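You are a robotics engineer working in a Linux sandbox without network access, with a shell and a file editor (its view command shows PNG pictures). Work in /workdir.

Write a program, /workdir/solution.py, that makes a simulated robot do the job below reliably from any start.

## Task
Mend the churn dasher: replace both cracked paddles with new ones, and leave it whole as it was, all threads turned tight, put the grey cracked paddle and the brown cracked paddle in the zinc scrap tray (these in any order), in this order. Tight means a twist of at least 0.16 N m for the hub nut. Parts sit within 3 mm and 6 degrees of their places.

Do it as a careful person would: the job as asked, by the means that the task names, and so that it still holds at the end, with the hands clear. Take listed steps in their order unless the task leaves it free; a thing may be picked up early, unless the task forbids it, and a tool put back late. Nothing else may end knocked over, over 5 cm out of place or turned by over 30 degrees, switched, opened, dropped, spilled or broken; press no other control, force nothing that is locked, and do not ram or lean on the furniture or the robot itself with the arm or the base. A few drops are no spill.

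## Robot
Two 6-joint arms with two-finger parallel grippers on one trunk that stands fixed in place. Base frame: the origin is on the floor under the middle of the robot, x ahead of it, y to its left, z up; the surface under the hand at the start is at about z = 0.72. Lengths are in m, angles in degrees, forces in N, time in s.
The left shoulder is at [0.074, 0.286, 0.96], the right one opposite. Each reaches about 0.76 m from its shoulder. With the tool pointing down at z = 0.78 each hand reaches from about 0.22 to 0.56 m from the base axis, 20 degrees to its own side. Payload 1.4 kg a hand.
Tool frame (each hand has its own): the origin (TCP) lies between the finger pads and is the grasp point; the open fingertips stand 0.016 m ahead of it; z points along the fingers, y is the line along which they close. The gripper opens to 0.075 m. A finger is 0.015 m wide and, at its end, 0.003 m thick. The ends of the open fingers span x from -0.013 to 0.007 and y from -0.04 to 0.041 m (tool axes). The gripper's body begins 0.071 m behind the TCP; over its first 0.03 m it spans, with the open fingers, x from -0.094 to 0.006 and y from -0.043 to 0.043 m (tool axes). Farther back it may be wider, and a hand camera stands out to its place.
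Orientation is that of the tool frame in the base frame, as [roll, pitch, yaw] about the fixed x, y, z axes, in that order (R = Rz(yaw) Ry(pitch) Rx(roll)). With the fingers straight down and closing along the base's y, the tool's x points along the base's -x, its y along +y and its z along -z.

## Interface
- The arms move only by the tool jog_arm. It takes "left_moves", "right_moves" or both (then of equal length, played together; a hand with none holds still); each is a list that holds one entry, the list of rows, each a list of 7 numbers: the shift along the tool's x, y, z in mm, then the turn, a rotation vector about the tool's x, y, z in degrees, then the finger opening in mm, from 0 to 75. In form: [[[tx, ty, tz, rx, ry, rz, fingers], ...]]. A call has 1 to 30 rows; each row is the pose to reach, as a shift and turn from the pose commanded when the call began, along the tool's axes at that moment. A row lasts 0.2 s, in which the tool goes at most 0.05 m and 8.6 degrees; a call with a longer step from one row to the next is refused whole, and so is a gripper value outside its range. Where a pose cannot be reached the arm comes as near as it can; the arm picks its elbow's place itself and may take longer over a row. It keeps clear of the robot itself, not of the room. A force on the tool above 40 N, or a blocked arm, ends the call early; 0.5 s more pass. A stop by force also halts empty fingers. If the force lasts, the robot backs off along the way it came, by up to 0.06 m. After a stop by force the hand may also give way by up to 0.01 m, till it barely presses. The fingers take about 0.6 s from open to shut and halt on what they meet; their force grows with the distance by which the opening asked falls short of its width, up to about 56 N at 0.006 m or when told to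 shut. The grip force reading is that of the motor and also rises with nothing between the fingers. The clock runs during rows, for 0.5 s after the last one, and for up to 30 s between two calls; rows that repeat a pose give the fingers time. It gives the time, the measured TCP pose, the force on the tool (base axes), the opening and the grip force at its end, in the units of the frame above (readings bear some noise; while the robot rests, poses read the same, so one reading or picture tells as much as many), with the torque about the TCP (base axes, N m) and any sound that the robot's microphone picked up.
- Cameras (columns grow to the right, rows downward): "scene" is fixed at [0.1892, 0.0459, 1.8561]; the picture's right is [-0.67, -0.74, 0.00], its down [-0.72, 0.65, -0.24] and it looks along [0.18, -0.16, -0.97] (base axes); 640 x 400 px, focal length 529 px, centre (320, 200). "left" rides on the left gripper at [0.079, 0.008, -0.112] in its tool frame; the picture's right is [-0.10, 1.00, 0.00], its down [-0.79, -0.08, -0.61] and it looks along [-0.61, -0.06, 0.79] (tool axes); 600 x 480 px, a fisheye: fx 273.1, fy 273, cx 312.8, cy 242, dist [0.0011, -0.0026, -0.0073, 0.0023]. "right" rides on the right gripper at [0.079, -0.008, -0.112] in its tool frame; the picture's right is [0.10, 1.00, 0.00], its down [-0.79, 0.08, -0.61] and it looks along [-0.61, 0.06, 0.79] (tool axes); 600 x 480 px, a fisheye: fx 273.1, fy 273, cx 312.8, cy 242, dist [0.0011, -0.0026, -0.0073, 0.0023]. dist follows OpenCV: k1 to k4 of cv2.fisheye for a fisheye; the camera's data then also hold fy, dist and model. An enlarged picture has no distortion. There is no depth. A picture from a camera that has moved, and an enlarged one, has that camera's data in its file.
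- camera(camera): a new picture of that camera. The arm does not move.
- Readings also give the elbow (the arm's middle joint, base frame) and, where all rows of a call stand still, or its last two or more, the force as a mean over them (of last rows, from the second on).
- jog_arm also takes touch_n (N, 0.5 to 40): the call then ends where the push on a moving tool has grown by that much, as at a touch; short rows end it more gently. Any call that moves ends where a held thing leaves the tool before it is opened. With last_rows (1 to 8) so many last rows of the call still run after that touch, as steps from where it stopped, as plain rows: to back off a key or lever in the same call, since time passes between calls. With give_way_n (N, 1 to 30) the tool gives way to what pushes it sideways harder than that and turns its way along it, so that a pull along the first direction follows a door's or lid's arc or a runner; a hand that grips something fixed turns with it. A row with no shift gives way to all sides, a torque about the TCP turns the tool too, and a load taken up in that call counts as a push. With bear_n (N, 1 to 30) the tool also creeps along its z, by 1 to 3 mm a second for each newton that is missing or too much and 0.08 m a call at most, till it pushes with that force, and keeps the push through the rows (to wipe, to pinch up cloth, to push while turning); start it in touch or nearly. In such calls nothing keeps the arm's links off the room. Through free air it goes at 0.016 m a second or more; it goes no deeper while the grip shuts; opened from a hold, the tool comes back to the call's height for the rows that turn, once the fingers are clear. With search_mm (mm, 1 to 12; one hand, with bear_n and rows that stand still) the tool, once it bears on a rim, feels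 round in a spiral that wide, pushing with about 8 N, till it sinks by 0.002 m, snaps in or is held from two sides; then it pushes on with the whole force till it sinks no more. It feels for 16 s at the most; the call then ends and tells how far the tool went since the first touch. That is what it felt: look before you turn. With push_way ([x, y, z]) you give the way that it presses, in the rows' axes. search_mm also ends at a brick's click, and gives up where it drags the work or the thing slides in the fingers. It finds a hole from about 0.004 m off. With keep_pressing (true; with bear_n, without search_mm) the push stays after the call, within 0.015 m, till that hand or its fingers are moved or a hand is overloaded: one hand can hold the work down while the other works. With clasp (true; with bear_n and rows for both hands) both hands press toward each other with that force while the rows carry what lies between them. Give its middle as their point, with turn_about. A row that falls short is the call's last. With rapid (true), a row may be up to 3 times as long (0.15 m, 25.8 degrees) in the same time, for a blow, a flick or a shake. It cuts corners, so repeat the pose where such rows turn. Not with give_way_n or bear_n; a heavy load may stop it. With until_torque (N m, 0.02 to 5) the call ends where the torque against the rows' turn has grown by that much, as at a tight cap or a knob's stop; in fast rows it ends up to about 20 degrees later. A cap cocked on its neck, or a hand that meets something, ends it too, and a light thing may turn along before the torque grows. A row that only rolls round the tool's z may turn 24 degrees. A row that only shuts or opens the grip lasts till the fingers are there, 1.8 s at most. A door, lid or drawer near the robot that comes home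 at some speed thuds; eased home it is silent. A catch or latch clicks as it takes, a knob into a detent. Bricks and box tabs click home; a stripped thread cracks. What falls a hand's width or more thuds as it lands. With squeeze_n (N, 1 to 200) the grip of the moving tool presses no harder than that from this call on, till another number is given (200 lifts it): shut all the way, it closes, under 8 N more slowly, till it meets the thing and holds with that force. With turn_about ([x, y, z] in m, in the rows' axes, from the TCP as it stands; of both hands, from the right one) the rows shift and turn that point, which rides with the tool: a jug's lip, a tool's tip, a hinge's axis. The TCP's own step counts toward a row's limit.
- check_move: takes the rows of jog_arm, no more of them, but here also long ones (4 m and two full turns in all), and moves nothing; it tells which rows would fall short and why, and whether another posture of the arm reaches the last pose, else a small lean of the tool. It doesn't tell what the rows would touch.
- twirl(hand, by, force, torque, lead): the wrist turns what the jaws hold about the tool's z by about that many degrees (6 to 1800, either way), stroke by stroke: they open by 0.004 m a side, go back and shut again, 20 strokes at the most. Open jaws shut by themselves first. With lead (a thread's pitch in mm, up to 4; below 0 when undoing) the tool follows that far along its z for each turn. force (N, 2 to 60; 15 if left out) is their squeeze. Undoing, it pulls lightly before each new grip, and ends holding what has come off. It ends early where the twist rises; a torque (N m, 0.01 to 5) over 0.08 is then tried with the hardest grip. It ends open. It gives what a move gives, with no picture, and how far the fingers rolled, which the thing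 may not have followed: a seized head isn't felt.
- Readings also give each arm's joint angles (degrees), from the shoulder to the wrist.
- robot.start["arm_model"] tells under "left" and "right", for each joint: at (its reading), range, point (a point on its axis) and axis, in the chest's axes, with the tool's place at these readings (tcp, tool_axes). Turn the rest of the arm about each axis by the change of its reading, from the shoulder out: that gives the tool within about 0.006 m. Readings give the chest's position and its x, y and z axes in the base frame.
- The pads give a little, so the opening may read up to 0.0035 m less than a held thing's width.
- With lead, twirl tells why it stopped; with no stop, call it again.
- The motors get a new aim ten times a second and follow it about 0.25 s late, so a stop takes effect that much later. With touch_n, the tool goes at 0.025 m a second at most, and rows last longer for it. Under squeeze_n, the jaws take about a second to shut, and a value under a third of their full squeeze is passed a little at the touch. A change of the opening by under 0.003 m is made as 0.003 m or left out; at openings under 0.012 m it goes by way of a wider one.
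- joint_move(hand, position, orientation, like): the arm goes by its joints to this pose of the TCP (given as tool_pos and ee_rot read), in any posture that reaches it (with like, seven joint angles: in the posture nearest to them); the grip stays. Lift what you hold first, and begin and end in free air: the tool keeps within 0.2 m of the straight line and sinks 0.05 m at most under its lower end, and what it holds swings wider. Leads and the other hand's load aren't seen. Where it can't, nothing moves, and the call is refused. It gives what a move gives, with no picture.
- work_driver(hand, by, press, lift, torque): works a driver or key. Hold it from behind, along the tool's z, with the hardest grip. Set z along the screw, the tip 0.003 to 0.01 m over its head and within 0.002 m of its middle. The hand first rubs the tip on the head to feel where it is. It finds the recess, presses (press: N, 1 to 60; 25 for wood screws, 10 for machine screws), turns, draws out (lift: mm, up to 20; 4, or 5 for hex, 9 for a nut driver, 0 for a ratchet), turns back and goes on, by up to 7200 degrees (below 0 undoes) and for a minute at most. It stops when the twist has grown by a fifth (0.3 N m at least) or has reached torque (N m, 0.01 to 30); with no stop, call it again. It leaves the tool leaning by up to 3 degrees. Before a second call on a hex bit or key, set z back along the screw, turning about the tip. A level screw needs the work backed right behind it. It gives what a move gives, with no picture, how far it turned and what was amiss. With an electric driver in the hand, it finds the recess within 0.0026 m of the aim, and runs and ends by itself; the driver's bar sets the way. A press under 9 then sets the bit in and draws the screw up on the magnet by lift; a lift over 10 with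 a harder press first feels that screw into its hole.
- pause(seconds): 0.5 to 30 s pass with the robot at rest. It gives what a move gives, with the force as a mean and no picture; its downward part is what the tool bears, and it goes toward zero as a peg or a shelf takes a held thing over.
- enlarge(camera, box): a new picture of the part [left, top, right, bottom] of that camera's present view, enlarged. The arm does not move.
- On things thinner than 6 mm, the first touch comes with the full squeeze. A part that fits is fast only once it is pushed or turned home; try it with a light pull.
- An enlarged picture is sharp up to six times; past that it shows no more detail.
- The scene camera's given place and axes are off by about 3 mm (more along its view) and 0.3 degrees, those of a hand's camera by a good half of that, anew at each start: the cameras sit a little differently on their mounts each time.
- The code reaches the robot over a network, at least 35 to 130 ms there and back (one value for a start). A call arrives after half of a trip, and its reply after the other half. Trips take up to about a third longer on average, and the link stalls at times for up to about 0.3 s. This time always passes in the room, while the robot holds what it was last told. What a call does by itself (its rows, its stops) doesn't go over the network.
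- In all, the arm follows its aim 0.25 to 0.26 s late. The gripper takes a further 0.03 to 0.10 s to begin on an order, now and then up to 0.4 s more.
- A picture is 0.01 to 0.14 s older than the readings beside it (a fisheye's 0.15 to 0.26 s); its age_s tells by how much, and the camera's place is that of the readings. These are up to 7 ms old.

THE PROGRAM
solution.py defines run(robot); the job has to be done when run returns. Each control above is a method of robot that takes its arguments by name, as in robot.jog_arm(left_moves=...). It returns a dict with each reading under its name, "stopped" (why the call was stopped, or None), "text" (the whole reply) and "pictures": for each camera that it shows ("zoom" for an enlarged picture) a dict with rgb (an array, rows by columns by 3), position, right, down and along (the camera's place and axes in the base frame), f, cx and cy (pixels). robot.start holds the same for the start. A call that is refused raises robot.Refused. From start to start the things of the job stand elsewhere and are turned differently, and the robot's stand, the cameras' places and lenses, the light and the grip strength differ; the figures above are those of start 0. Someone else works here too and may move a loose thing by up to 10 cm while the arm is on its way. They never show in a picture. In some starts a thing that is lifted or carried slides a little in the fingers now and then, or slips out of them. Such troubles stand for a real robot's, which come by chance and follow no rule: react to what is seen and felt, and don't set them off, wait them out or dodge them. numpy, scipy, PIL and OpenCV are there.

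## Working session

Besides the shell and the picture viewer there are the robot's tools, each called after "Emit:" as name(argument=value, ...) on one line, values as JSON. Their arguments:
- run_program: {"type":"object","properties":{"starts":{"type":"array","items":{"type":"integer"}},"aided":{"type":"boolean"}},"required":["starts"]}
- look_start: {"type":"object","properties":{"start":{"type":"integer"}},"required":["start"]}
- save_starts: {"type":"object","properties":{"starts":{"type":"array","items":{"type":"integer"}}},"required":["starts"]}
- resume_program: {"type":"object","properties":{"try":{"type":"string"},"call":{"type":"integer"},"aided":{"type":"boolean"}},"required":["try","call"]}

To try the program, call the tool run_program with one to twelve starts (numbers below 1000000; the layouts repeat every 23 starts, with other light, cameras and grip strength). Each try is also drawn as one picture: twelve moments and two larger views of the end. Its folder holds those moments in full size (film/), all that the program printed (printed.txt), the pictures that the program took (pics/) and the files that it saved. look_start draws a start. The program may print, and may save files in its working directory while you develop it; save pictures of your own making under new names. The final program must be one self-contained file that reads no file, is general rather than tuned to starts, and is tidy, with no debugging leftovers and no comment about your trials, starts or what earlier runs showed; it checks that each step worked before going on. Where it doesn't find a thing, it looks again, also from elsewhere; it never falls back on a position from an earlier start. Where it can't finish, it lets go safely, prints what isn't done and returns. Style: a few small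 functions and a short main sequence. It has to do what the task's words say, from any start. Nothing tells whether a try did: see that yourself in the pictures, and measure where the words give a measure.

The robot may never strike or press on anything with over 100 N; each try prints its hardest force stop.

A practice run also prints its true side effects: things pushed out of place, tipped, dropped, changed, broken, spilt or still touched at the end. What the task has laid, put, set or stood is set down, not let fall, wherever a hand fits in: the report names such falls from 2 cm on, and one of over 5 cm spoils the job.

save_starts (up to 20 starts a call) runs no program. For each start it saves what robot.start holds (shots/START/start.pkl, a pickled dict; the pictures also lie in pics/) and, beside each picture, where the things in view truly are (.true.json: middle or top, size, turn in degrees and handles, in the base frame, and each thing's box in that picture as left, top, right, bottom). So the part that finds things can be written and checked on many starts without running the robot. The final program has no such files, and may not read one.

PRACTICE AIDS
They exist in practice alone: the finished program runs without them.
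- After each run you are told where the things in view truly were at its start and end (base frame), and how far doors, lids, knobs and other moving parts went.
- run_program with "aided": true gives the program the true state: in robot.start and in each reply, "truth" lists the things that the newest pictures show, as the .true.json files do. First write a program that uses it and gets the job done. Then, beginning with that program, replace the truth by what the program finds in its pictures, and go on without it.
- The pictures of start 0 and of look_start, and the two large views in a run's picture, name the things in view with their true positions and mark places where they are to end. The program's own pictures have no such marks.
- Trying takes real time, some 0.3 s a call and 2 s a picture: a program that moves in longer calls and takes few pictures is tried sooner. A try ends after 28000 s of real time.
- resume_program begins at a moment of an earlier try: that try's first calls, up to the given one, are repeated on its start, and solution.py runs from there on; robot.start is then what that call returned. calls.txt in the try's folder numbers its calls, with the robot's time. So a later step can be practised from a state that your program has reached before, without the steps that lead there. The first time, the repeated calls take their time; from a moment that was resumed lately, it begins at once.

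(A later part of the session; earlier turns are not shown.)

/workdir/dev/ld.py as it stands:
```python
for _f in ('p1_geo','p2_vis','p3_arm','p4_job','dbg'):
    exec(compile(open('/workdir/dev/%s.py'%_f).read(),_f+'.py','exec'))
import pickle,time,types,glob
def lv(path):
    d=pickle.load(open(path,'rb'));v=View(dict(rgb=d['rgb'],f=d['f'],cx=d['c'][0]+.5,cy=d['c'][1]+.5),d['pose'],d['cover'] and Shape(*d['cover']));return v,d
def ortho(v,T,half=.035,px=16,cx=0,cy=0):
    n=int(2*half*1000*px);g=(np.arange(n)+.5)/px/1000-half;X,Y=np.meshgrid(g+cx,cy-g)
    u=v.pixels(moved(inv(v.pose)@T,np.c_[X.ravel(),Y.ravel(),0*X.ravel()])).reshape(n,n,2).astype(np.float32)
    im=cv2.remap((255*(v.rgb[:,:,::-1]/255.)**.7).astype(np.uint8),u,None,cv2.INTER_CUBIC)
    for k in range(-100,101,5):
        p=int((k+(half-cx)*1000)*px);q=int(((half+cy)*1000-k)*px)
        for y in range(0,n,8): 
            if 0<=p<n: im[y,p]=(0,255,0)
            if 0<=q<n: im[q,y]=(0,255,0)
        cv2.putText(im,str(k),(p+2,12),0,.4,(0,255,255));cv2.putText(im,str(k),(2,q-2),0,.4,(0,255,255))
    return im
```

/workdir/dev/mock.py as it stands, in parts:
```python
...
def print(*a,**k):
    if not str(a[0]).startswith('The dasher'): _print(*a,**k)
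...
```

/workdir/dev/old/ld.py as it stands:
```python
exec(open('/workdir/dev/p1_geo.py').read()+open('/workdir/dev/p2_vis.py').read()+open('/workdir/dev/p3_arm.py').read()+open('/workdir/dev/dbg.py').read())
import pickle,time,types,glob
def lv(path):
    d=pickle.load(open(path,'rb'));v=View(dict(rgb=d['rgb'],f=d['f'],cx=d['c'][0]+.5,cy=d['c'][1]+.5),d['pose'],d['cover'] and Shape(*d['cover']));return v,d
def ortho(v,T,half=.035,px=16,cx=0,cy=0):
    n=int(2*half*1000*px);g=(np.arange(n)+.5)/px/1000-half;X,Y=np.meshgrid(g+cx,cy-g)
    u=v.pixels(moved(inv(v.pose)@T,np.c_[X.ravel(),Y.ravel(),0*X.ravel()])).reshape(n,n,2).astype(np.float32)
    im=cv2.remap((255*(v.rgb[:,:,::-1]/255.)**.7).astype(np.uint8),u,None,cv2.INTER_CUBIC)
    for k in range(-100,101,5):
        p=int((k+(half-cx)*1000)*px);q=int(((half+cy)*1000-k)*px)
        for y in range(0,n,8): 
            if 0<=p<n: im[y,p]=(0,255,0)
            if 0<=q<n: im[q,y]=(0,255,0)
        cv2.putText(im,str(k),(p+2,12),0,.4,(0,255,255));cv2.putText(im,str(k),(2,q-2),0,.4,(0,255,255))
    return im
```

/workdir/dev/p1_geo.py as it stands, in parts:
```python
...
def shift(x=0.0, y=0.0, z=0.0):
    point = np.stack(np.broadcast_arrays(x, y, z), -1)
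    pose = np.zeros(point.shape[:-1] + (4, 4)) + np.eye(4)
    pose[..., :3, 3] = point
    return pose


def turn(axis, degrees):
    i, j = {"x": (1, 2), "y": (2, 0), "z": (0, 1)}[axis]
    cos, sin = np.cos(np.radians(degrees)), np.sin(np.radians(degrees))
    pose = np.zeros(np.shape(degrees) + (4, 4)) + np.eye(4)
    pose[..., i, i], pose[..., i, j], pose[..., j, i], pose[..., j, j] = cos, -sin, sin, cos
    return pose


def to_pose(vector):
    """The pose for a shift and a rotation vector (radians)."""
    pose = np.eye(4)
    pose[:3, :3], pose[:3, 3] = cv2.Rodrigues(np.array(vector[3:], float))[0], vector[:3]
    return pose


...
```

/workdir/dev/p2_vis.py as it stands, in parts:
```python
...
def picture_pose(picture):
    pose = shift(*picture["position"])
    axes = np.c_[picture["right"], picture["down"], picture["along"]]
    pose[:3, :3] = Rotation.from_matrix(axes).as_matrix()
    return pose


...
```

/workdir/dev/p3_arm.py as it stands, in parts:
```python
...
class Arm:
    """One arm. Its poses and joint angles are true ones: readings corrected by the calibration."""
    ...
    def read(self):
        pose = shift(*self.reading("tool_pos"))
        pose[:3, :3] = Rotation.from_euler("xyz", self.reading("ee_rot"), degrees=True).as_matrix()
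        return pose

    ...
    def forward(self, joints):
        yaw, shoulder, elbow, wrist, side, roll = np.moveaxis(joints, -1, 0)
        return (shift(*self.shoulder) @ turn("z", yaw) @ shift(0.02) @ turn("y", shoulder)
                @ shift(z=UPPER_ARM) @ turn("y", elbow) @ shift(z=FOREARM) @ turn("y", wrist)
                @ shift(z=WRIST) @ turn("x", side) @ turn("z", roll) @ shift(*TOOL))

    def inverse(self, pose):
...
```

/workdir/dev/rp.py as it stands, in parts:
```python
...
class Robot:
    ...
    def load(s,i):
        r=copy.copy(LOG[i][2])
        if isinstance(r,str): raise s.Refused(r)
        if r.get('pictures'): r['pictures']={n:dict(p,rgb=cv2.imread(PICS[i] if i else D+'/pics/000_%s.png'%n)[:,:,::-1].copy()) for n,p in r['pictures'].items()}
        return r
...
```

View /workdir/v/m.png

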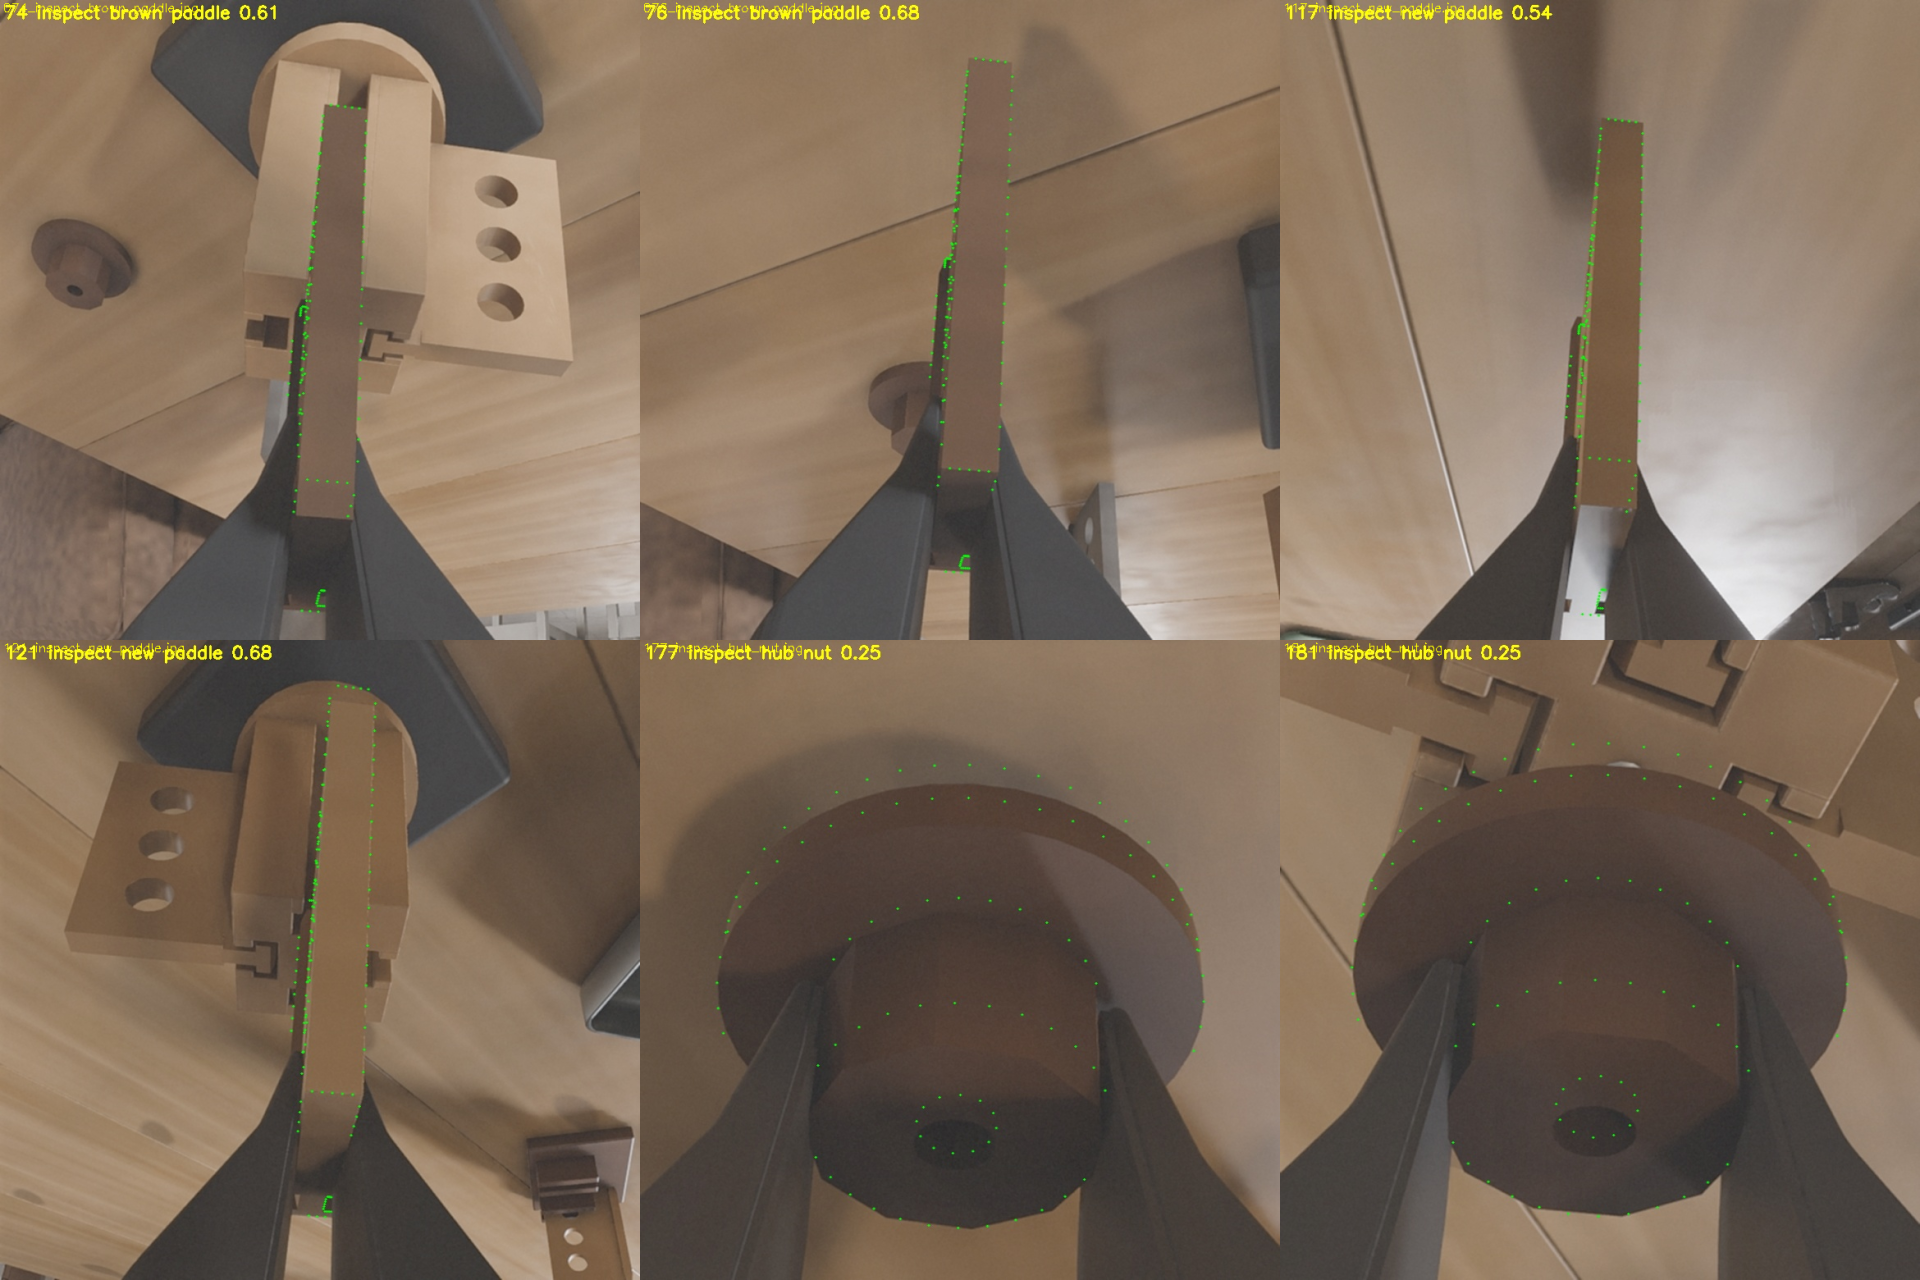

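```bash
cd /workdir/dev; cat > t15.py <<'E'
exec(open('t12.py').read().split("def data")[0])
DB=np.array([.3,.75,.65,.45,.5,.5])
def data(run,side='right',upto=999,bad=()):
    D='/workdir/runs/'+run;LOG=pickle.load(open(D+'/rec.pkl','rb'));J={j['i']:j for j in pickle.load(open(D+'/jog.pkl','rb'))}
    st=dict(LOG[0][2]);rb=types.SimpleNamespace(start=st);a=Arm(rb,side,st);out=[]
    for f in sorted(glob.glob(D+'/ov/*look_*.pkl')):
        i=int(f.split('/')[-1][:3]);d=pickle.load(open(f,'rb'))
        if i>upto or d['score']<.45 or LOG[i][1]['camera']!=side or 'tray' in f: continue
        j=J[max(k for k in J if k<i and J[k]['side']==side)];pic=LOG[i][2]['pictures']['zoom']
        qp=a.inverse(picture_pose(pic)@inv(a.given_mount))
        key,h=('dasher hub',.075) if 'dasher' in f else ('nut',.012) if 'nut' in f else ('rest',.0165) if 'rest' in f else ('paddle',0)
        P=d['fit']@shift(z=h);t=[t for t in d['truth'] if key in t['name'] and 'centre' in t and (key=='rest' or 'rest' not in t['name'])]
        if not t: continue
        t=min(t,key=lambda t:norm(t['centre']-P[:3,3]));yaw=np.degrees(np.arctan2(P[1,0],P[0,0]))
        if t['tilt']>2: continue
        T=shift(*t['centre'])@turn('z',yaw if key=='nut' else yaw+(t['yaw']-yaw+45)%90-45)
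        q=j['q0'].copy();link=q.copy();isbad=j['i'] in bad;off=(j['cmd'][0]-j['q0']) if isbad else 0
        for c in j['cmd']-off: q=np.clip(q,c-DB,c+DB);link=np.clip(link,q-.25,q+.25)
        out.append(dict(i=i,key=key,q=j['q1'],qp=qp,seen=inv(d['pose'])@P,T=T,dir=(q-link)/.25,w=np.array([1,1,1,4,4,3]) if key in('dasher hub','rest') else np.array([.7,.7,.7,1,1,0 if key=='nut' else 1])))
    return a,out
def solve_(a,S,extra=None,n=0,show=True):
    def res(p,show=False):
        r=[]
        for s in S:
            q=s['q']+p[18]*(s['q']-s['qp'])+p[:6]-p[12:18]*s['dir']
            C=(extra(a,q,p[19:]) if extra else a.forward(q))@a.given_mount@to_pose(np.r_[p[6:9]*1e-3,np.radians(p[9:12])])@s['seen']
            e=np.r_[(C[:3,3]-s['T'][:3,3])*1e3,np.degrees(Rotation.from_matrix(C[:3,:3]@s['T'][:3,:3].T).as_rotvec())];r.append(e*s['w'])
            if show: print(s['i'],s['key'][:6],e.round(1),s['q'].round(0),(s['qp']-s['q']).round(1))
        return np.r_[np.ravel(r),p[:6]/5,p[6:9]/2,p[9:12]/.2,(p[12:18]-.2)/.1,p[18],p[19:]]
    o=least_squares(res,np.zeros(19+n));p=o.x;print('cost %.1f'%o.cost,p[:6],p[6:12],p[12:19],p[19:]);res(p,show)
if __name__=='__main__':
  for run,side,upto,bad in (('011_start3','right',235,range(186,233)),('011_start11','right',20,())):
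    a,S=data(run,side,upto,bad);solve_(a,S)
E
python3 t15.py
```

```text
cost 230.5 [-0.46  2.22 -1.64  2.27 -0.47 -1.57] [1.2  5.87 0.99 0.12 0.11 0.05] [ 0.47  0.14  0.12  0.18  0.16  0.16 -1.08] []
10 dasher [-0.5 -2.1 -0.8  0.3  0.2 -0.2] [10. 27. 68. 77. 12. 54.] [-0.   0.2 -0.3  0.1 -0.1 -0.1]
12 dasher [-0.3 -3.2  0.4  0.   0.1 -0.1] [11. 23. 74. 66.  1.  3.] [-0. -0.  0.  0.  0.  0.]
14 dasher [ 0.3 -0.8  0.7  0.2 -0.3  0.4] [ 10.  23.  73.  72. -12. -54.] [-0.2 -0.3  0.4 -0.2  0.1 -0.1]
16 dasher [-0.9  1.1  1.1  0.2 -0.   0. ] [ 10.  17.  83.  59.  -4. -12.] [-0.1 -0.1  0.1  0.   0.  -0. ]
51 nut [-3.9 -3.4 -2.3 -0.3  0.2  0.7] [-20.  36.  88.  52. -16. -79.] [-0.2 -0.1  0.1 -0.  -0.  -0.2]
53 dasher [-0.3 -3.4 -0.3  0.3 -0.  -0.2] [  2.  10.  99.  51. -13. -40.] [-0.1 -0.1  0.2 -0.1  0.  -0.1]
54 paddle [ 0.7 -3.8  2.7  0.5 -0.5 -0.2] [  2.  10.  99.  51. -13. -40.] [-0.1 -0.1  0.2 -0.1  0.  -0.1]
66 paddle [-1.4 -8.  -1.8 -0.3 -0.3  0.4] [-8. 50. 51. 58.  7. 22.] [ 0.   0.2 -0.3  0.1  0.  -0. ]
68 dasher [-1.4 -0.6 -2.1 -0.2  0.3 -0.1] [26. 14. 96. 55. 28. 70.] [-0.1  0.3 -0.3 -0.  -0.1 -0.1]
69 paddle [ 3.8  1.7 -1.2  0.7  0.7  6.7] [26. 14. 96. 55. 28. 70.] [-0.1  0.3 -0.3 -0.  -0.1 -0. ]
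83 paddle [-1.6 -5.   4.7 -0.9 -0.7 -0. ] [ -2. -10. 141.  19.  14.  24.] [-0.1  0.3 -0.1 -0.2 -0.1 -0.1]
108 paddle [-5.6 10.3  1.9  0.2  0.2 -0.2] [ 60.  48.  56.  48. -14. -25.] [-0.  -0.5  0.9 -0.5  0.1 -0. ]
110 paddle [-5.  -0.2 -1.  -0.2  0.7  0.4] [ 63.  49.  52.  48. -13. -22.] [-0.  -0.4  1.  -0.4  0.1 -0. ]
119 dasher [ 0.6 -0.2  0.5 -0.   0.2 -0.2] [  4.   8.  88.  62. -15. -37.] [-0.1 -0.1  0.2 -0.1  0.1 -0.1]
131 dasher [-0.1 -1.6  2.2  0.  -0.3  0. ] [ -3.   5. 111.  40. -22. -41.] [-0.1  0.   0.1 -0.   0.  -0.1]
152 paddle [-6.3  9.5 -0.5 -0.3 -0.  -0.6] [ 60.  49.  54.  48. -14. -24.] [-0.  -0.5  1.  -0.5  0.1 -0. ]
154 paddle [-5.3  5.9  1.1  0.9  0.4 -0.6] [ 63.  49.  52.  48. -13. -23.] [ 0.  -0.4  1.  -0.5  0.1 -0.1]
161 dasher [-0.1  3.2  1.3 -0.2 -0.1  0.3] [23. 13. 81. 69. 28. 66.] [-0.1  0.3 -0.3 -0.1 -0.1 -0.1]
169 dasher [-1.4 -0.7  0.3 -0.1  0.1 -0.3] [26. 17. 97. 55. 29. 71.] [-0.1  0.2 -0.3 -0.1 -0.1 -0.1]
172 nut [-5.  -4.1 -3.9 -0.7  0.6 -0. ] [-20.  37.  83.  57. -16. -88.] [-0.3  0.   0.1 -0.  -0.  -0.2]
179 dasher [ 0.  -1.8 -0.4  0.2 -0.2 -0.1] [ 12.  27.  69.  74.  -6. -47.] [-0.2 -0.3  0.5 -0.3  0.  -0.2]
202 dasher [-1.1 -0.6 -0.9  0.1  0.2  0.1] [ 14.  31.  63.  80.  -3. -45.] [-0.2 -0.2  0.4 -0.2  0.1 -0.2]
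205 dasher [-1.   1.2 -0.1  0.2 -0.1  0.1] [12. 21. 83. 64.  4. 14.] [-0.   0.1 -0.1  0.1 -0.  -0. ]
cost 23.8 [-0.51 -4.26  6.21 -5.42 -2.28 -3.27] [ 1.86 -4.   -0.13  0.15  0.02 -0.04] [ 0.22  0.11  0.4   0.11  0.24  0.16 -1.27] []
10 dasher [ 1.3 -0.5 -0.3 -0.2  0.4  0. ] [ 6. 45. 39. 82. 21. 55.] [-0.1  0.4 -0.6  0.2 -0.1 -0. ]
12 dasher [ 0.4  0.5  1.  -0.  -0.2 -0.1] [ 3. 41. 50. 66.  1. -5.] [-0.   0.   0.1 -0.   0.  -0.1]
14 dasher [ 2.  -0.3  1.8  0.1  0.6 -0.1] [  0.  51.  29.  89. -18. -51.] [-0.1 -0.3  0.7 -0.4  0.1 -0.1]
16 dasher [-2.   0.4 -1.7  0.1 -0.1  0.2] [ 3. 33. 65. 56.  2.  3.] [-0.   0.1 -0.  -0.  -0.  -0.1]
```

```bash
cd /workdir; ls; ls dev runs; wc -l dev/p*.py; cat dev/build.sh; cat dev/p1_geo.py
```

```text
__pycache__
dev
pics
runs
shots
solution.py
start0
v
dev:
ba.py
build.sh
ck.py
dbg.py
dev.txt
e1.py
e2.py
e3.py
e4.py
e5.py
e6.py
e7.py
embed.py
items.pkl
items2.pkl
kin.py
ld.py
lib0.py
mock.py
mont.py
old
p1_geo.py
p2_vis.py
p3_arm.py
p4_job.py
p5_do.py
rec.py
rp.py
t1.py
t10.py
t11.py
t12.py
t13.py
t14.py
t15.py
t2.py
t3.py
t4.py
t5.py
t6.py
t7.py
t8.py
t9.py
vis0.py
x0.py

runs:
003_start13
003_start18
004_start3
005_start3
006_start3
007_start3
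008_start1
008_start11
008_start13
008_start19
008_start21
008_start6
009_start11
009_start3
010_start3
011_start11
011_start3
  250 dev/p1_geo.py
  149 dev/p2_vis.py
  200 dev/p3_arm.py
  208 dev/p4_job.py
  395 dev/p5_do.py
 1202 total
#!/bin/sh
cd /workdir/dev; cat p1_geo.py p2_vis.py p3_arm.py p4_job.py p5_do.py "$@" > ../solution.py; python3 -m py_compile ../solution.py && echo built
"""Mends the churn dasher, then lays the cracked paddles in the scrap tray.

Things are found by fitting their edges to the pictures, and each look through a
hand's camera also refines that arm's calibration. A part that no single grasp can
take to its goal is set down on the table on the way and grasped anew.
Lengths are in m, angles in degrees, and a pose is a 4 x 4 matrix.
"""
from collections import namedtuple
from itertools import product

import cv2
import numpy as np
from numpy.linalg import inv, norm, solve
from scipy.spatial import ConvexHull
from scipy.spatial.transform import Rotation

TABLE = 0.72
HUB_TOP, STUD_TOP = 0.1343, 0.150
NUT_HEIGHT, NUT_FLANGE, NUT_PITCH, THREAD = 0.024, 0.0065, 0.00125, 0.008
UP = np.array([0.0, 0.0, 1.0])


class Trouble(Exception):
    """A step did not work."""


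# ---------------------------------------------------------------- poses

def shift(x=0.0, y=0.0, z=0.0):
    point = np.stack(np.broadcast_arrays(x, y, z), -1)
    pose = np.zeros(point.shape[:-1] + (4, 4)) + np.eye(4)
    pose[..., :3, 3] = point
    return pose


def turn(axis, degrees):
    i, j = {"x": (1, 2), "y": (2, 0), "z": (0, 1)}[axis]
    cos, sin = np.cos(np.radians(degrees)), np.sin(np.radians(degrees))
    pose = np.zeros(np.shape(degrees) + (4, 4)) + np.eye(4)
    pose[..., i, i], pose[..., i, j], pose[..., j, i], pose[..., j, j] = cos, -sin, sin, cos
    return pose


def to_pose(vector):
    """The pose for a shift and a rotation vector (radians)."""
    pose = np.eye(4)
    pose[:3, :3], pose[:3, 3] = cv2.Rodrigues(np.array(vector[3:], float))[0], vector[:3]
    return pose


def to_vector(pose):
    return np.concatenate([pose[..., :3, 3], Rotation.from_matrix(pose[..., :3, :3]).as_rotvec()], -1)


def moved(pose, points):
    return points @ np.swapaxes(pose[..., :3, :3], -1, -2) + pose[..., None, :3, 3]


def apart(a, b):
    """The distance and the angle between two poses."""
    gap = inv(a) @ b
    cos = (np.trace(gap, axis1=-2, axis2=-1) - 2) / 2
    return norm(gap[..., :3, 3], axis=-1), np.degrees(np.arccos(cos.clip(-1, 1)))


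def alike(a, b, distance, angle):
    gaps = apart(a, b)
    return (gaps[0] < distance) & (gaps[1] < angle)


def spread(shifts, degrees):
    """A pose's covariance from its deviations along and about each axis."""
    return np.diag(np.r_[np.ones(3) * shifts, np.ones(3) * np.radians(degrees)] ** 2)


def adjoint(pose):
    """Takes a small motion given in the frame `pose` to the parent frame."""
    axes = pose[:3, :3]
    return np.block([[axes, np.cross(pose[:3, 3], axes.T).T], [np.zeros((3, 3)), axes]])


def seen_from(frame, covariance):
    return adjoint(frame) @ covariance @ adjoint(frame).T


def grid(xs, ys, yaws, stances=(np.eye(4),)):
    """Each stance at each place and heading."""
    x, y, yaw = np.meshgrid(xs, ys, yaws)
    return ((shift(x, y) @ turn("z", yaw)).reshape(-1, 1, 4, 4) @ stances).reshape(-1, 4, 4)


def hand_pose(point, yaw, lean):
    """Fingers down, camera toward `yaw`, the wrist leaning to the camera's side."""
    return shift(*point) @ turn("z", yaw) @ turn("x", 180) @ turn("y", -lean)


# ---------------------------------------------------------------- shapes

# marks: rows of a point on an edge, the edge's direction and its two faces' normals
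# smooth: marks that show only on the outline; solids: convex bodies that hide marks
Shape = namedtuple("Shape", "marks smooth solids")


def solid(corners):
    planes = np.unique(ConvexHull(corners).equations.round(6), axis=0)
    return Shape(np.zeros((0, 4, 3)), np.zeros(0, bool), [planes])


def block(outline, bottom, top):
    return solid([(x, y, z) for x, y in outline[::1 + len(outline) // 20] for z in (bottom, top)])


def edges(outline, bottom, top, which="top bottom sides", round_=False, pace=0.004):
    """Marks along the edges of an upright prism."""
    outline = np.c_[outline, np.zeros(len(outline))]
    sides = np.roll(outline, -1, 0) - outline
    normals = np.cross(sides, UP) / norm(sides, axis=1)[:, None]
    marks, smooth = [], []
    for k, (corner, side, normal) in enumerate(zip(outline, sides, normals)):
        lines = {"top": (corner + top * UP, side, UP),
                 "bottom": (corner + bottom * UP, side, -UP),
                 "sides": (corner + bottom * UP, (top - bottom) * UP, normals[k - 1])}
        for name in which.split():
            start, line, other = lines[name]
            count = max(1, round(norm(line) / min(pace, pace if round_ else norm(line) / 5)))
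            marks += [(start + line * (i + 1) / (count + 1), line / norm(line), normal, other)
                      for i in range(count)]
            smooth += [round_ and name == "sides"] * count
    return Shape(np.array(marks), np.array(smooth), [])


def prism(outline, bottom, top, *args, **options):
    return join(edges(outline, bottom, top, *args, **options), block(outline, bottom, top))


def ring(radius, count=12):
    """The edge of a hole in a face that looks up."""
    points = np.c_[circle(1, count), np.zeros(count)]
    marks = [(radius * point, np.cross(UP, point), UP, UP) for point in points]
    return Shape(np.array(marks), np.zeros(count, bool), [])


def circle(radius, count):
    angles = np.arange(count) * 2 * np.pi / count
    return radius * np.c_[np.cos(angles), np.sin(angles)]


def strip(x0, x1, width):
    return [(x0, -width / 2), (x1, -width / 2), (x1, width / 2), (x0, width / 2)]


def mirrored(half):
    return [(x, -y) for x, y in half] + half[::-1]


def rounded(length, width, radius):
    centres = np.array(strip(radius - length / 2, length / 2 - radius, width - 2 * radius))
    arc = circle(radius, 12)
    return [centres[k] + arc[(6 + 3 * k + i) % 12] for k in range(4) for i in range(4)]


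def put(pose, shape):
    marks = shape.marks @ pose[:3, :3].T
    marks[:, 0] += pose[:3, 3]
    return Shape(marks, shape.smooth, [planes @ inv(pose) for planes in shape.solids])


def join(*shapes):
    return Shape(np.concatenate([shape.marks for shape in shapes]),
                 np.concatenate([shape.smooth for shape in shapes]),
                 [planes for shape in shapes for planes in shape.solids])


def blank(shape):
    """The shape as something that only hides other things."""
    return Shape(shape.marks[:0], shape.smooth[:0], shape.solids)


# ---------------------------------------------------------------- the things of the job

# boxes: poses and half sizes of what a hand must keep clear of
# stances: how it rests on the table; twins: turns that leave it looking the same
Kind = namedtuple("Kind", "shape boxes stances twins grasps", defaults=[()])
Grasp = namedtuple("Grasp", "pose opening width cost")

TONGUE = [(-0.0312, 0.0058), (-0.0267, 0.0058), (-0.0267, 0.003), (-0.0161, 0.003)]
BLADE = strip(-0.0161, 0.0325, 0.009)
SLOT = [(0.026, 0.005), (0.0202, 0.005), (0.0202, 0.0082), (0.012, 0.0082)]
BODY = [np.linalg.matrix_power([[0, -1], [1, 0]], k) @ corner
        for k in range(4) for corner in [(0.026, -0.026)] + mirrored(SLOT)]


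def nut_grasp(lean):
    return hand_pose((0, 0, 0.019), 0, lean) @ shift(z=-0.007)


# A paddle's frame is at its middle, with its T-shaped tongue toward -x.
PADDLE = Kind(
    join(edges(mirrored(TONGUE + [(-0.0161, 0.0045), (0.0325, 0.0045)]), -0.045, 0.045, "top bottom"),
         prism(strip(-0.0325, -0.026, 0.015), -0.035, 0.035, "sides"),
         prism(BLADE, -0.045, 0.045, "sides"),
         block(strip(-0.0312, -0.0267, 0.0116), -0.045, 0.045),
         block(strip(-0.0267, -0.0161, 0.006), -0.045, 0.045),
         *[put(shift(0.0095, -side * 0.0045, z) @ turn("x", side * 90), ring(0.0078))
           for side in (-1, 1) for z in (-0.025, 0, 0.025)]),
    [(shift(), (0.0325, 0.0075, 0.045))],
    np.array([shift(z=0.045), *(shift(z=0.006) @ turn("x", [90, -90]) @ turn("z", [-3, 3]))]),
    turn("x", [0, 180]),
    [Grasp(hand_pose((0.004, 0, 0.031), yaw, lean), 36, 0.009, abs(lean - 20) / 80)
     for yaw in (0, 180) for lean in (0, 10, 20, 30, 40)]
    + [Grasp(hand_pose((0, -0.006 * np.sign(yaw * lean), 0.012), yaw, lean) @ shift(z=-0.016),
             75, 0.065, 0.3) for yaw in (-90, 90) for lean in (-72, -62, 62, 72)])
NUT = Kind(
    join(prism(circle(0.027, 48), 0, NUT_FLANGE, round_=True),
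         prism(circle(0.0157, 30), NUT_FLANGE, NUT_HEIGHT, round_=True),
         put(shift(z=NUT_HEIGHT), ring(0.0041)), put(turn("x", 180), ring(0.0041))),
    [(shift(z=NUT_HEIGHT / 2), (0.026, 0.026, NUT_HEIGHT / 2))],
    shift(z=[0]), turn("z", np.arange(0, 360, 15)),
    [Grasp(nut_grasp(lean), 60, 0.031, abs(lean - 18) / 40) for lean in (8, 18, 26)])
HUB = Kind(
    join(prism(rounded(0.109, 0.109, 0.004), 0, 0.018, round_=True, pace=0.008),
         prism(circle(0.0363, 40), 0.038, 0.044, "top", round_=True),
         prism(circle(0.004, 10), HUB_TOP, STUD_TOP, "sides", round_=True, pace=0.002),
         put(turn("z", 45), join(edges(BODY, 0, HUB_TOP, "top", round_=True, pace=0.002),
                                 prism(strip(-0.026, 0.026, 0.052), 0.044, HUB_TOP, "bottom sides")))),
    [(shift(z=0.01), (0.055, 0.055, 0.01)), (shift(z=0.075), (0.004, 0.004, 0.075)),
     (turn("z", 45) @ shift(z=HUB_TOP / 2), (0.026, 0.026, HUB_TOP / 2))],
    shift(z=[0]), turn("z", [0, 90, 180, 270]))
REST = Kind(
    join(prism(strip(-0.0416, 0.0416, 0.128), 0, 0.011),
         *[put(shift(y=y + side), prism(strip(-0.0115, 0.0355, 0.0085), 0.011, 0.033, "top sides"))
           for y in (-0.03, 0.03) for side in (-0.0094, 0.0094)]),
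    [(shift(z=0.006), (0.042, 0.065, 0.006)), (shift(0.012, 0, 0.017), (0.024, 0.044, 0.017))],
    shift(z=[0]), shift(z=[0]))
TRAY = Kind(
    join(edges(rounded(0.2, 0.15, 0.014), 0, 0.03, "top", round_=True, pace=0.006),
         edges(rounded(0.19, 0.14, 0.012), 0, 0.03, "bottom", round_=True, pace=0.006),
         block(rounded(0.186, 0.136, 0.012), 0, 0.004),
         *[put(wall, block(strip(-0.001, 0.001, length), 0, 0.029))
           for wall, length in [(shift(x), 0.13) for x in (-0.097, 0.097)]
           + [(shift(y=y) @ turn("z", 90), 0.18) for y in (-0.072, 0.072)]]),
    [(shift(z=0.002), (0.1, 0.075, 0.002))]
    + [(shift(x, 0, 0.015), (0.003, 0.075, 0.015)) for x in (-0.097, 0.097)]
    + [(shift(0, y, 0.015), (0.1, 0.003, 0.015)) for y in (-0.072, 0.072)],
    shift(z=[0]), turn("z", [0, 180]))

HUB_SLOTS = turn("z", [45, 135, 225, 315]) @ shift(0.0453, 0, 0.089)
REST_SLOTS = shift(-0.0005, [-0.03, 0.03], 0.0565)
NUT_SEAT = shift(z=HUB_TOP)
TRAY_FLOOR = shift(z=0.004)
```

```bash
cd /workdir; cat dev/p2_vis.py
```

```text
# ---------------------------------------------------------------- pictures

Fit = namedtuple("Fit", "pose score covariance")


def picture_pose(picture):
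    pose = shift(*picture["position"])
    axes = np.c_[picture["right"], picture["down"], picture["along"]]
    pose[:3, :3] = Rotation.from_matrix(axes).as_matrix()
    return pose


def enlarged(robot, camera, pixels):
    """An enlarged picture of the part of a camera's view that holds these pixels."""
    size = robot.start["pictures"][camera]["rgb"].shape[1::-1]
    middle, half = (pixels.min(0) + pixels.max(0)) / 2, np.ptp(pixels, axis=0).max() / 2 + 12
    low = np.clip(middle - half, 0, np.subtract(size, 60))
    box = [int(v) for v in np.r_[low, np.clip(middle + half, low + 60, size)]]
    return robot.enlarge(camera=camera, box=box)["pictures"]["zoom"]


def in_sight(shape, eye):
    """The marks of a shape that can be seen from `eye`, given in the shape's frame."""
    points = shape.marks[:, 0]
    facing = np.einsum("nkd,nd->nk", shape.marks[:, 2:], eye - points) > 0
    shown = np.where(shape.smooth, facing[:, 0] != facing[:, 1], facing.any(1))
    planes = np.concatenate(shape.solids)
    firsts = np.cumsum([0] + [len(s) for s in shape.solids[:-1]])
    near = points[shown] @ planes[:, :3].T + planes[:, 3] + 2e-4
    fall = near - (planes[:, :3] @ eye + planes[:, 3] + 2e-4)
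    crossing = near / np.where(np.abs(fall) < 1e-12, -1e-12, fall)
    enters = np.maximum.reduceat(np.where(fall > 1e-12, crossing, 0), firsts, axis=1)
    leaves = np.minimum.reduceat(np.where(fall > 1e-12, 1, crossing), firsts, axis=1)
    return shape.marks[shown][(enters.clip(0) >= leaves.clip(None, 1)).all(1)]


class View:
    """A picture without distortion, its camera's pose and what hides things in it."""

    def __init__(self, picture, pose, cover=None):
        self.rgb, self.pose, self.cover = picture["rgb"], pose, cover
        self.focal, self.centre = picture["f"], np.array([picture["cx"], picture["cy"]]) - 0.5
        self.size = np.array(self.rgb.shape[1::-1])
        self.image = cv2.GaussianBlur(np.log(self.rgb.astype(np.float32) + 12), (0, 0), 0.8)
        self.maps = {}

    def pixels(self, points):
        return points[:, :2] / points[:, 2:].clip(0.01) * self.focal + self.centre

    def marks(self, shape, pose):
        if self.cover:
            shape = join(shape, put(inv(pose), self.cover))
        return in_sight(shape, (inv(pose) @ self.pose)[:3, 3])

    def project(self, marks, pose, border=4):
        """The marks in the camera's frame, their pixels and the edges' normals there."""
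        seen = inv(self.pose) @ pose
        points = moved(seen, marks[:, 0])
        pixels = self.pixels(points)
        along = self.pixels(points + 1e-3 * marks[:, 1] @ seen[:3, :3].T) - pixels
        length = norm(along, axis=1) + 1e-9
        keep = ((pixels > border) & (pixels < self.size - 1 - border)).all(1)
        keep &= (points[:, 2] > 0.02) & (length * points[:, 2] > 2.5e-4 * self.focal)
        return points[keep], pixels[keep], (along[:, ::-1] * (1, -1) / length[:, None])[keep]

    def edges(self, pixels, normals, reach):
        """How far along each normal the picture's edge lies, and how clear it is."""
        step = max(1.0, reach / 3)
        count = int(3 * reach / step) + 4
        across = np.arange(-count, count + 1) * step
        along = normals[:, ::-1] * (1, -1)
        grid = (pixels[:, None, None] + normals[:, None, None] * across[:, None, None]
                + along[:, None, None] * np.arange(-3, 4)[:, None]).astype(np.float32)
        colours = cv2.remap(self.image, grid.reshape(len(pixels), -1, 2), None, cv2.INTER_LINEAR,
                            borderMode=cv2.BORDER_REPLICATE).reshape(*grid.shape[:3], 3).mean(2)
        change = norm(colours[:, 2:] - colours[:, :-2], axis=2)
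        before, here, after = change[:, :-2], change[:, 1:-1], change[:, 2:]
        peak = (here >= before) & (here > after)
        bend = np.where(peak, before - 2 * here + after, -1)
        offsets = across[2:-2] + step * 0.5 * (before - after) / bend
        grain = 0.04 + 1.5 * np.percentile(change, 30, axis=1)[:, None]
        weights = peak * here ** 2 / (here ** 2 + grain ** 2) * np.exp(-0.5 * (offsets / reach) ** 2)
        total = weights.sum(1)
        return (weights * offsets).sum(1) / (total + 1e-9), total / (total + 0.3), weights.max(1)

    def fit(self, shape, pose, prior, reaches=(8, 6, 4, 3, 2, 2, 1.5, 1.2, 1, 1)):
        """Draws the shape's pose onto the picture's edges; `prior` is its covariance."""
        start, stiffness = inv(pose), inv(prior)
        for k, reach in enumerate(reaches):
            if k % 4 == 0:
                marks = self.marks(shape, pose)
            points, pixels, normals = self.project(marks, pose)
            if len(points) < 20:
                return Fit(pose, 0.0, prior)
            offsets, weights, clear = self.edges(pixels, normals, reach)
            slope = np.c_[normals, -(normals * points[:, :2]).sum(1) / points[:, 2]]
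            slope *= self.focal / points[:, 2:]
            jacobian = np.c_[slope, np.cross(points, slope)] @ adjoint(inv(self.pose) @ pose)
            weighted = jacobian.T * weights / (5 * reach ** 2)
            information = weighted @ jacobian + stiffness
            pull = weighted @ offsets - stiffness @ to_vector(start @ pose)
            pose = pose @ to_pose(solve(information, pull))
        return Fit(pose, clear.sum() / (len(clear) + 10), inv(information))

    def edge_maps(self, cell):
        """Coarse maps of edge strength for twelve directions."""
        if cell not in self.maps:
            smooth = cv2.GaussianBlur(self.image, (0, 0), 0.45 * cell)
            dx, dy = cv2.Scharr(smooth, -1, 1, 0) / 16, cv2.Scharr(smooth, -1, 0, 1) / 16
            xx, yy, xy = (dx * dx).sum(2), (dy * dy).sum(2), (dx * dy).sum(2)
            strength = np.sqrt(np.hypot(xx - yy, 2 * xy))
            strength /= strength + 0.03 + cv2.blur(strength, (8 * cell, 8 * cell))
            angle = np.arctan2(2 * xy, xx - yy)
            maps = [cv2.GaussianBlur(strength * np.cos(angle - k * np.pi / 6).clip(0) ** 2,
                                     (0, 0), 0.6 * cell)[::cell, ::cell] for k in range(12)]
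            self.maps[cell] = np.pad(maps - np.mean(maps, 0), ((0, 0), (60, 60), (60, 60)))
        return self.maps[cell]

    def slide(self, shape, pose, reach, cell):
        """Slides a thing over the table, within reach, to where its outline matches best."""
        points, pixels, normals = self.project(self.marks(shape, pose), pose, -10 * cell)
        if len(points) < 20:
            return -1.0, pose
        middle, maps = points.mean(0), self.edge_maps(cell)
        span = min(48, int(reach * self.focal / middle[2] / cell) + 1)
        windows = np.lib.stride_tricks.sliding_window_view(maps, (2 * span + 1,) * 2, (1, 2))
        way = np.round(np.arctan2(normals[:, 1], normals[:, 0]) * 12 / np.pi).astype(int) % 12
        left, top = (np.round(pixels / cell).astype(int) + 60 - span).T
        match = windows[way, top, left].sum(0) / (len(points) + 10)
        best = np.unravel_index(match.argmax(), match.shape)
        offset = (np.array(best[::-1]) - span) * cell * middle[2] / self.focal
        old, new = np.array([middle, middle + (*offset, 0)]) @ self.pose[:3, :3].T
        return (match[best], shift(*new * old[2] / new[2] - old) @ pose) if new[2] < 0 else (-1.0, pose)

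    def search(self, shape, poses, reach, keep):
        """The likeliest poses of a thing, each at the height of one of these and near it."""
        step = 1 + len(shape.marks) // 400
        shape = Shape(shape.marks[::step], shape.smooth[::step], shape.solids)
        distance = norm(poses[:, :3, 3].mean(0) - self.pose[:3, 3])
        cell = int(np.clip(0.0025 * self.focal / distance, 2, 6))
        for count in (4 * keep, keep):
            found, poses = [self.slide(shape, pose, reach, cell) for pose in poses], []
            for _, pose in sorted(found, key=lambda entry: -entry[0]):
                if len(poses) < count and not any(alike(pose, other, 0.006, 8) for other in poses):
                    poses.append(pose)
            reach = min(reach, 0.025)
        return poses
```

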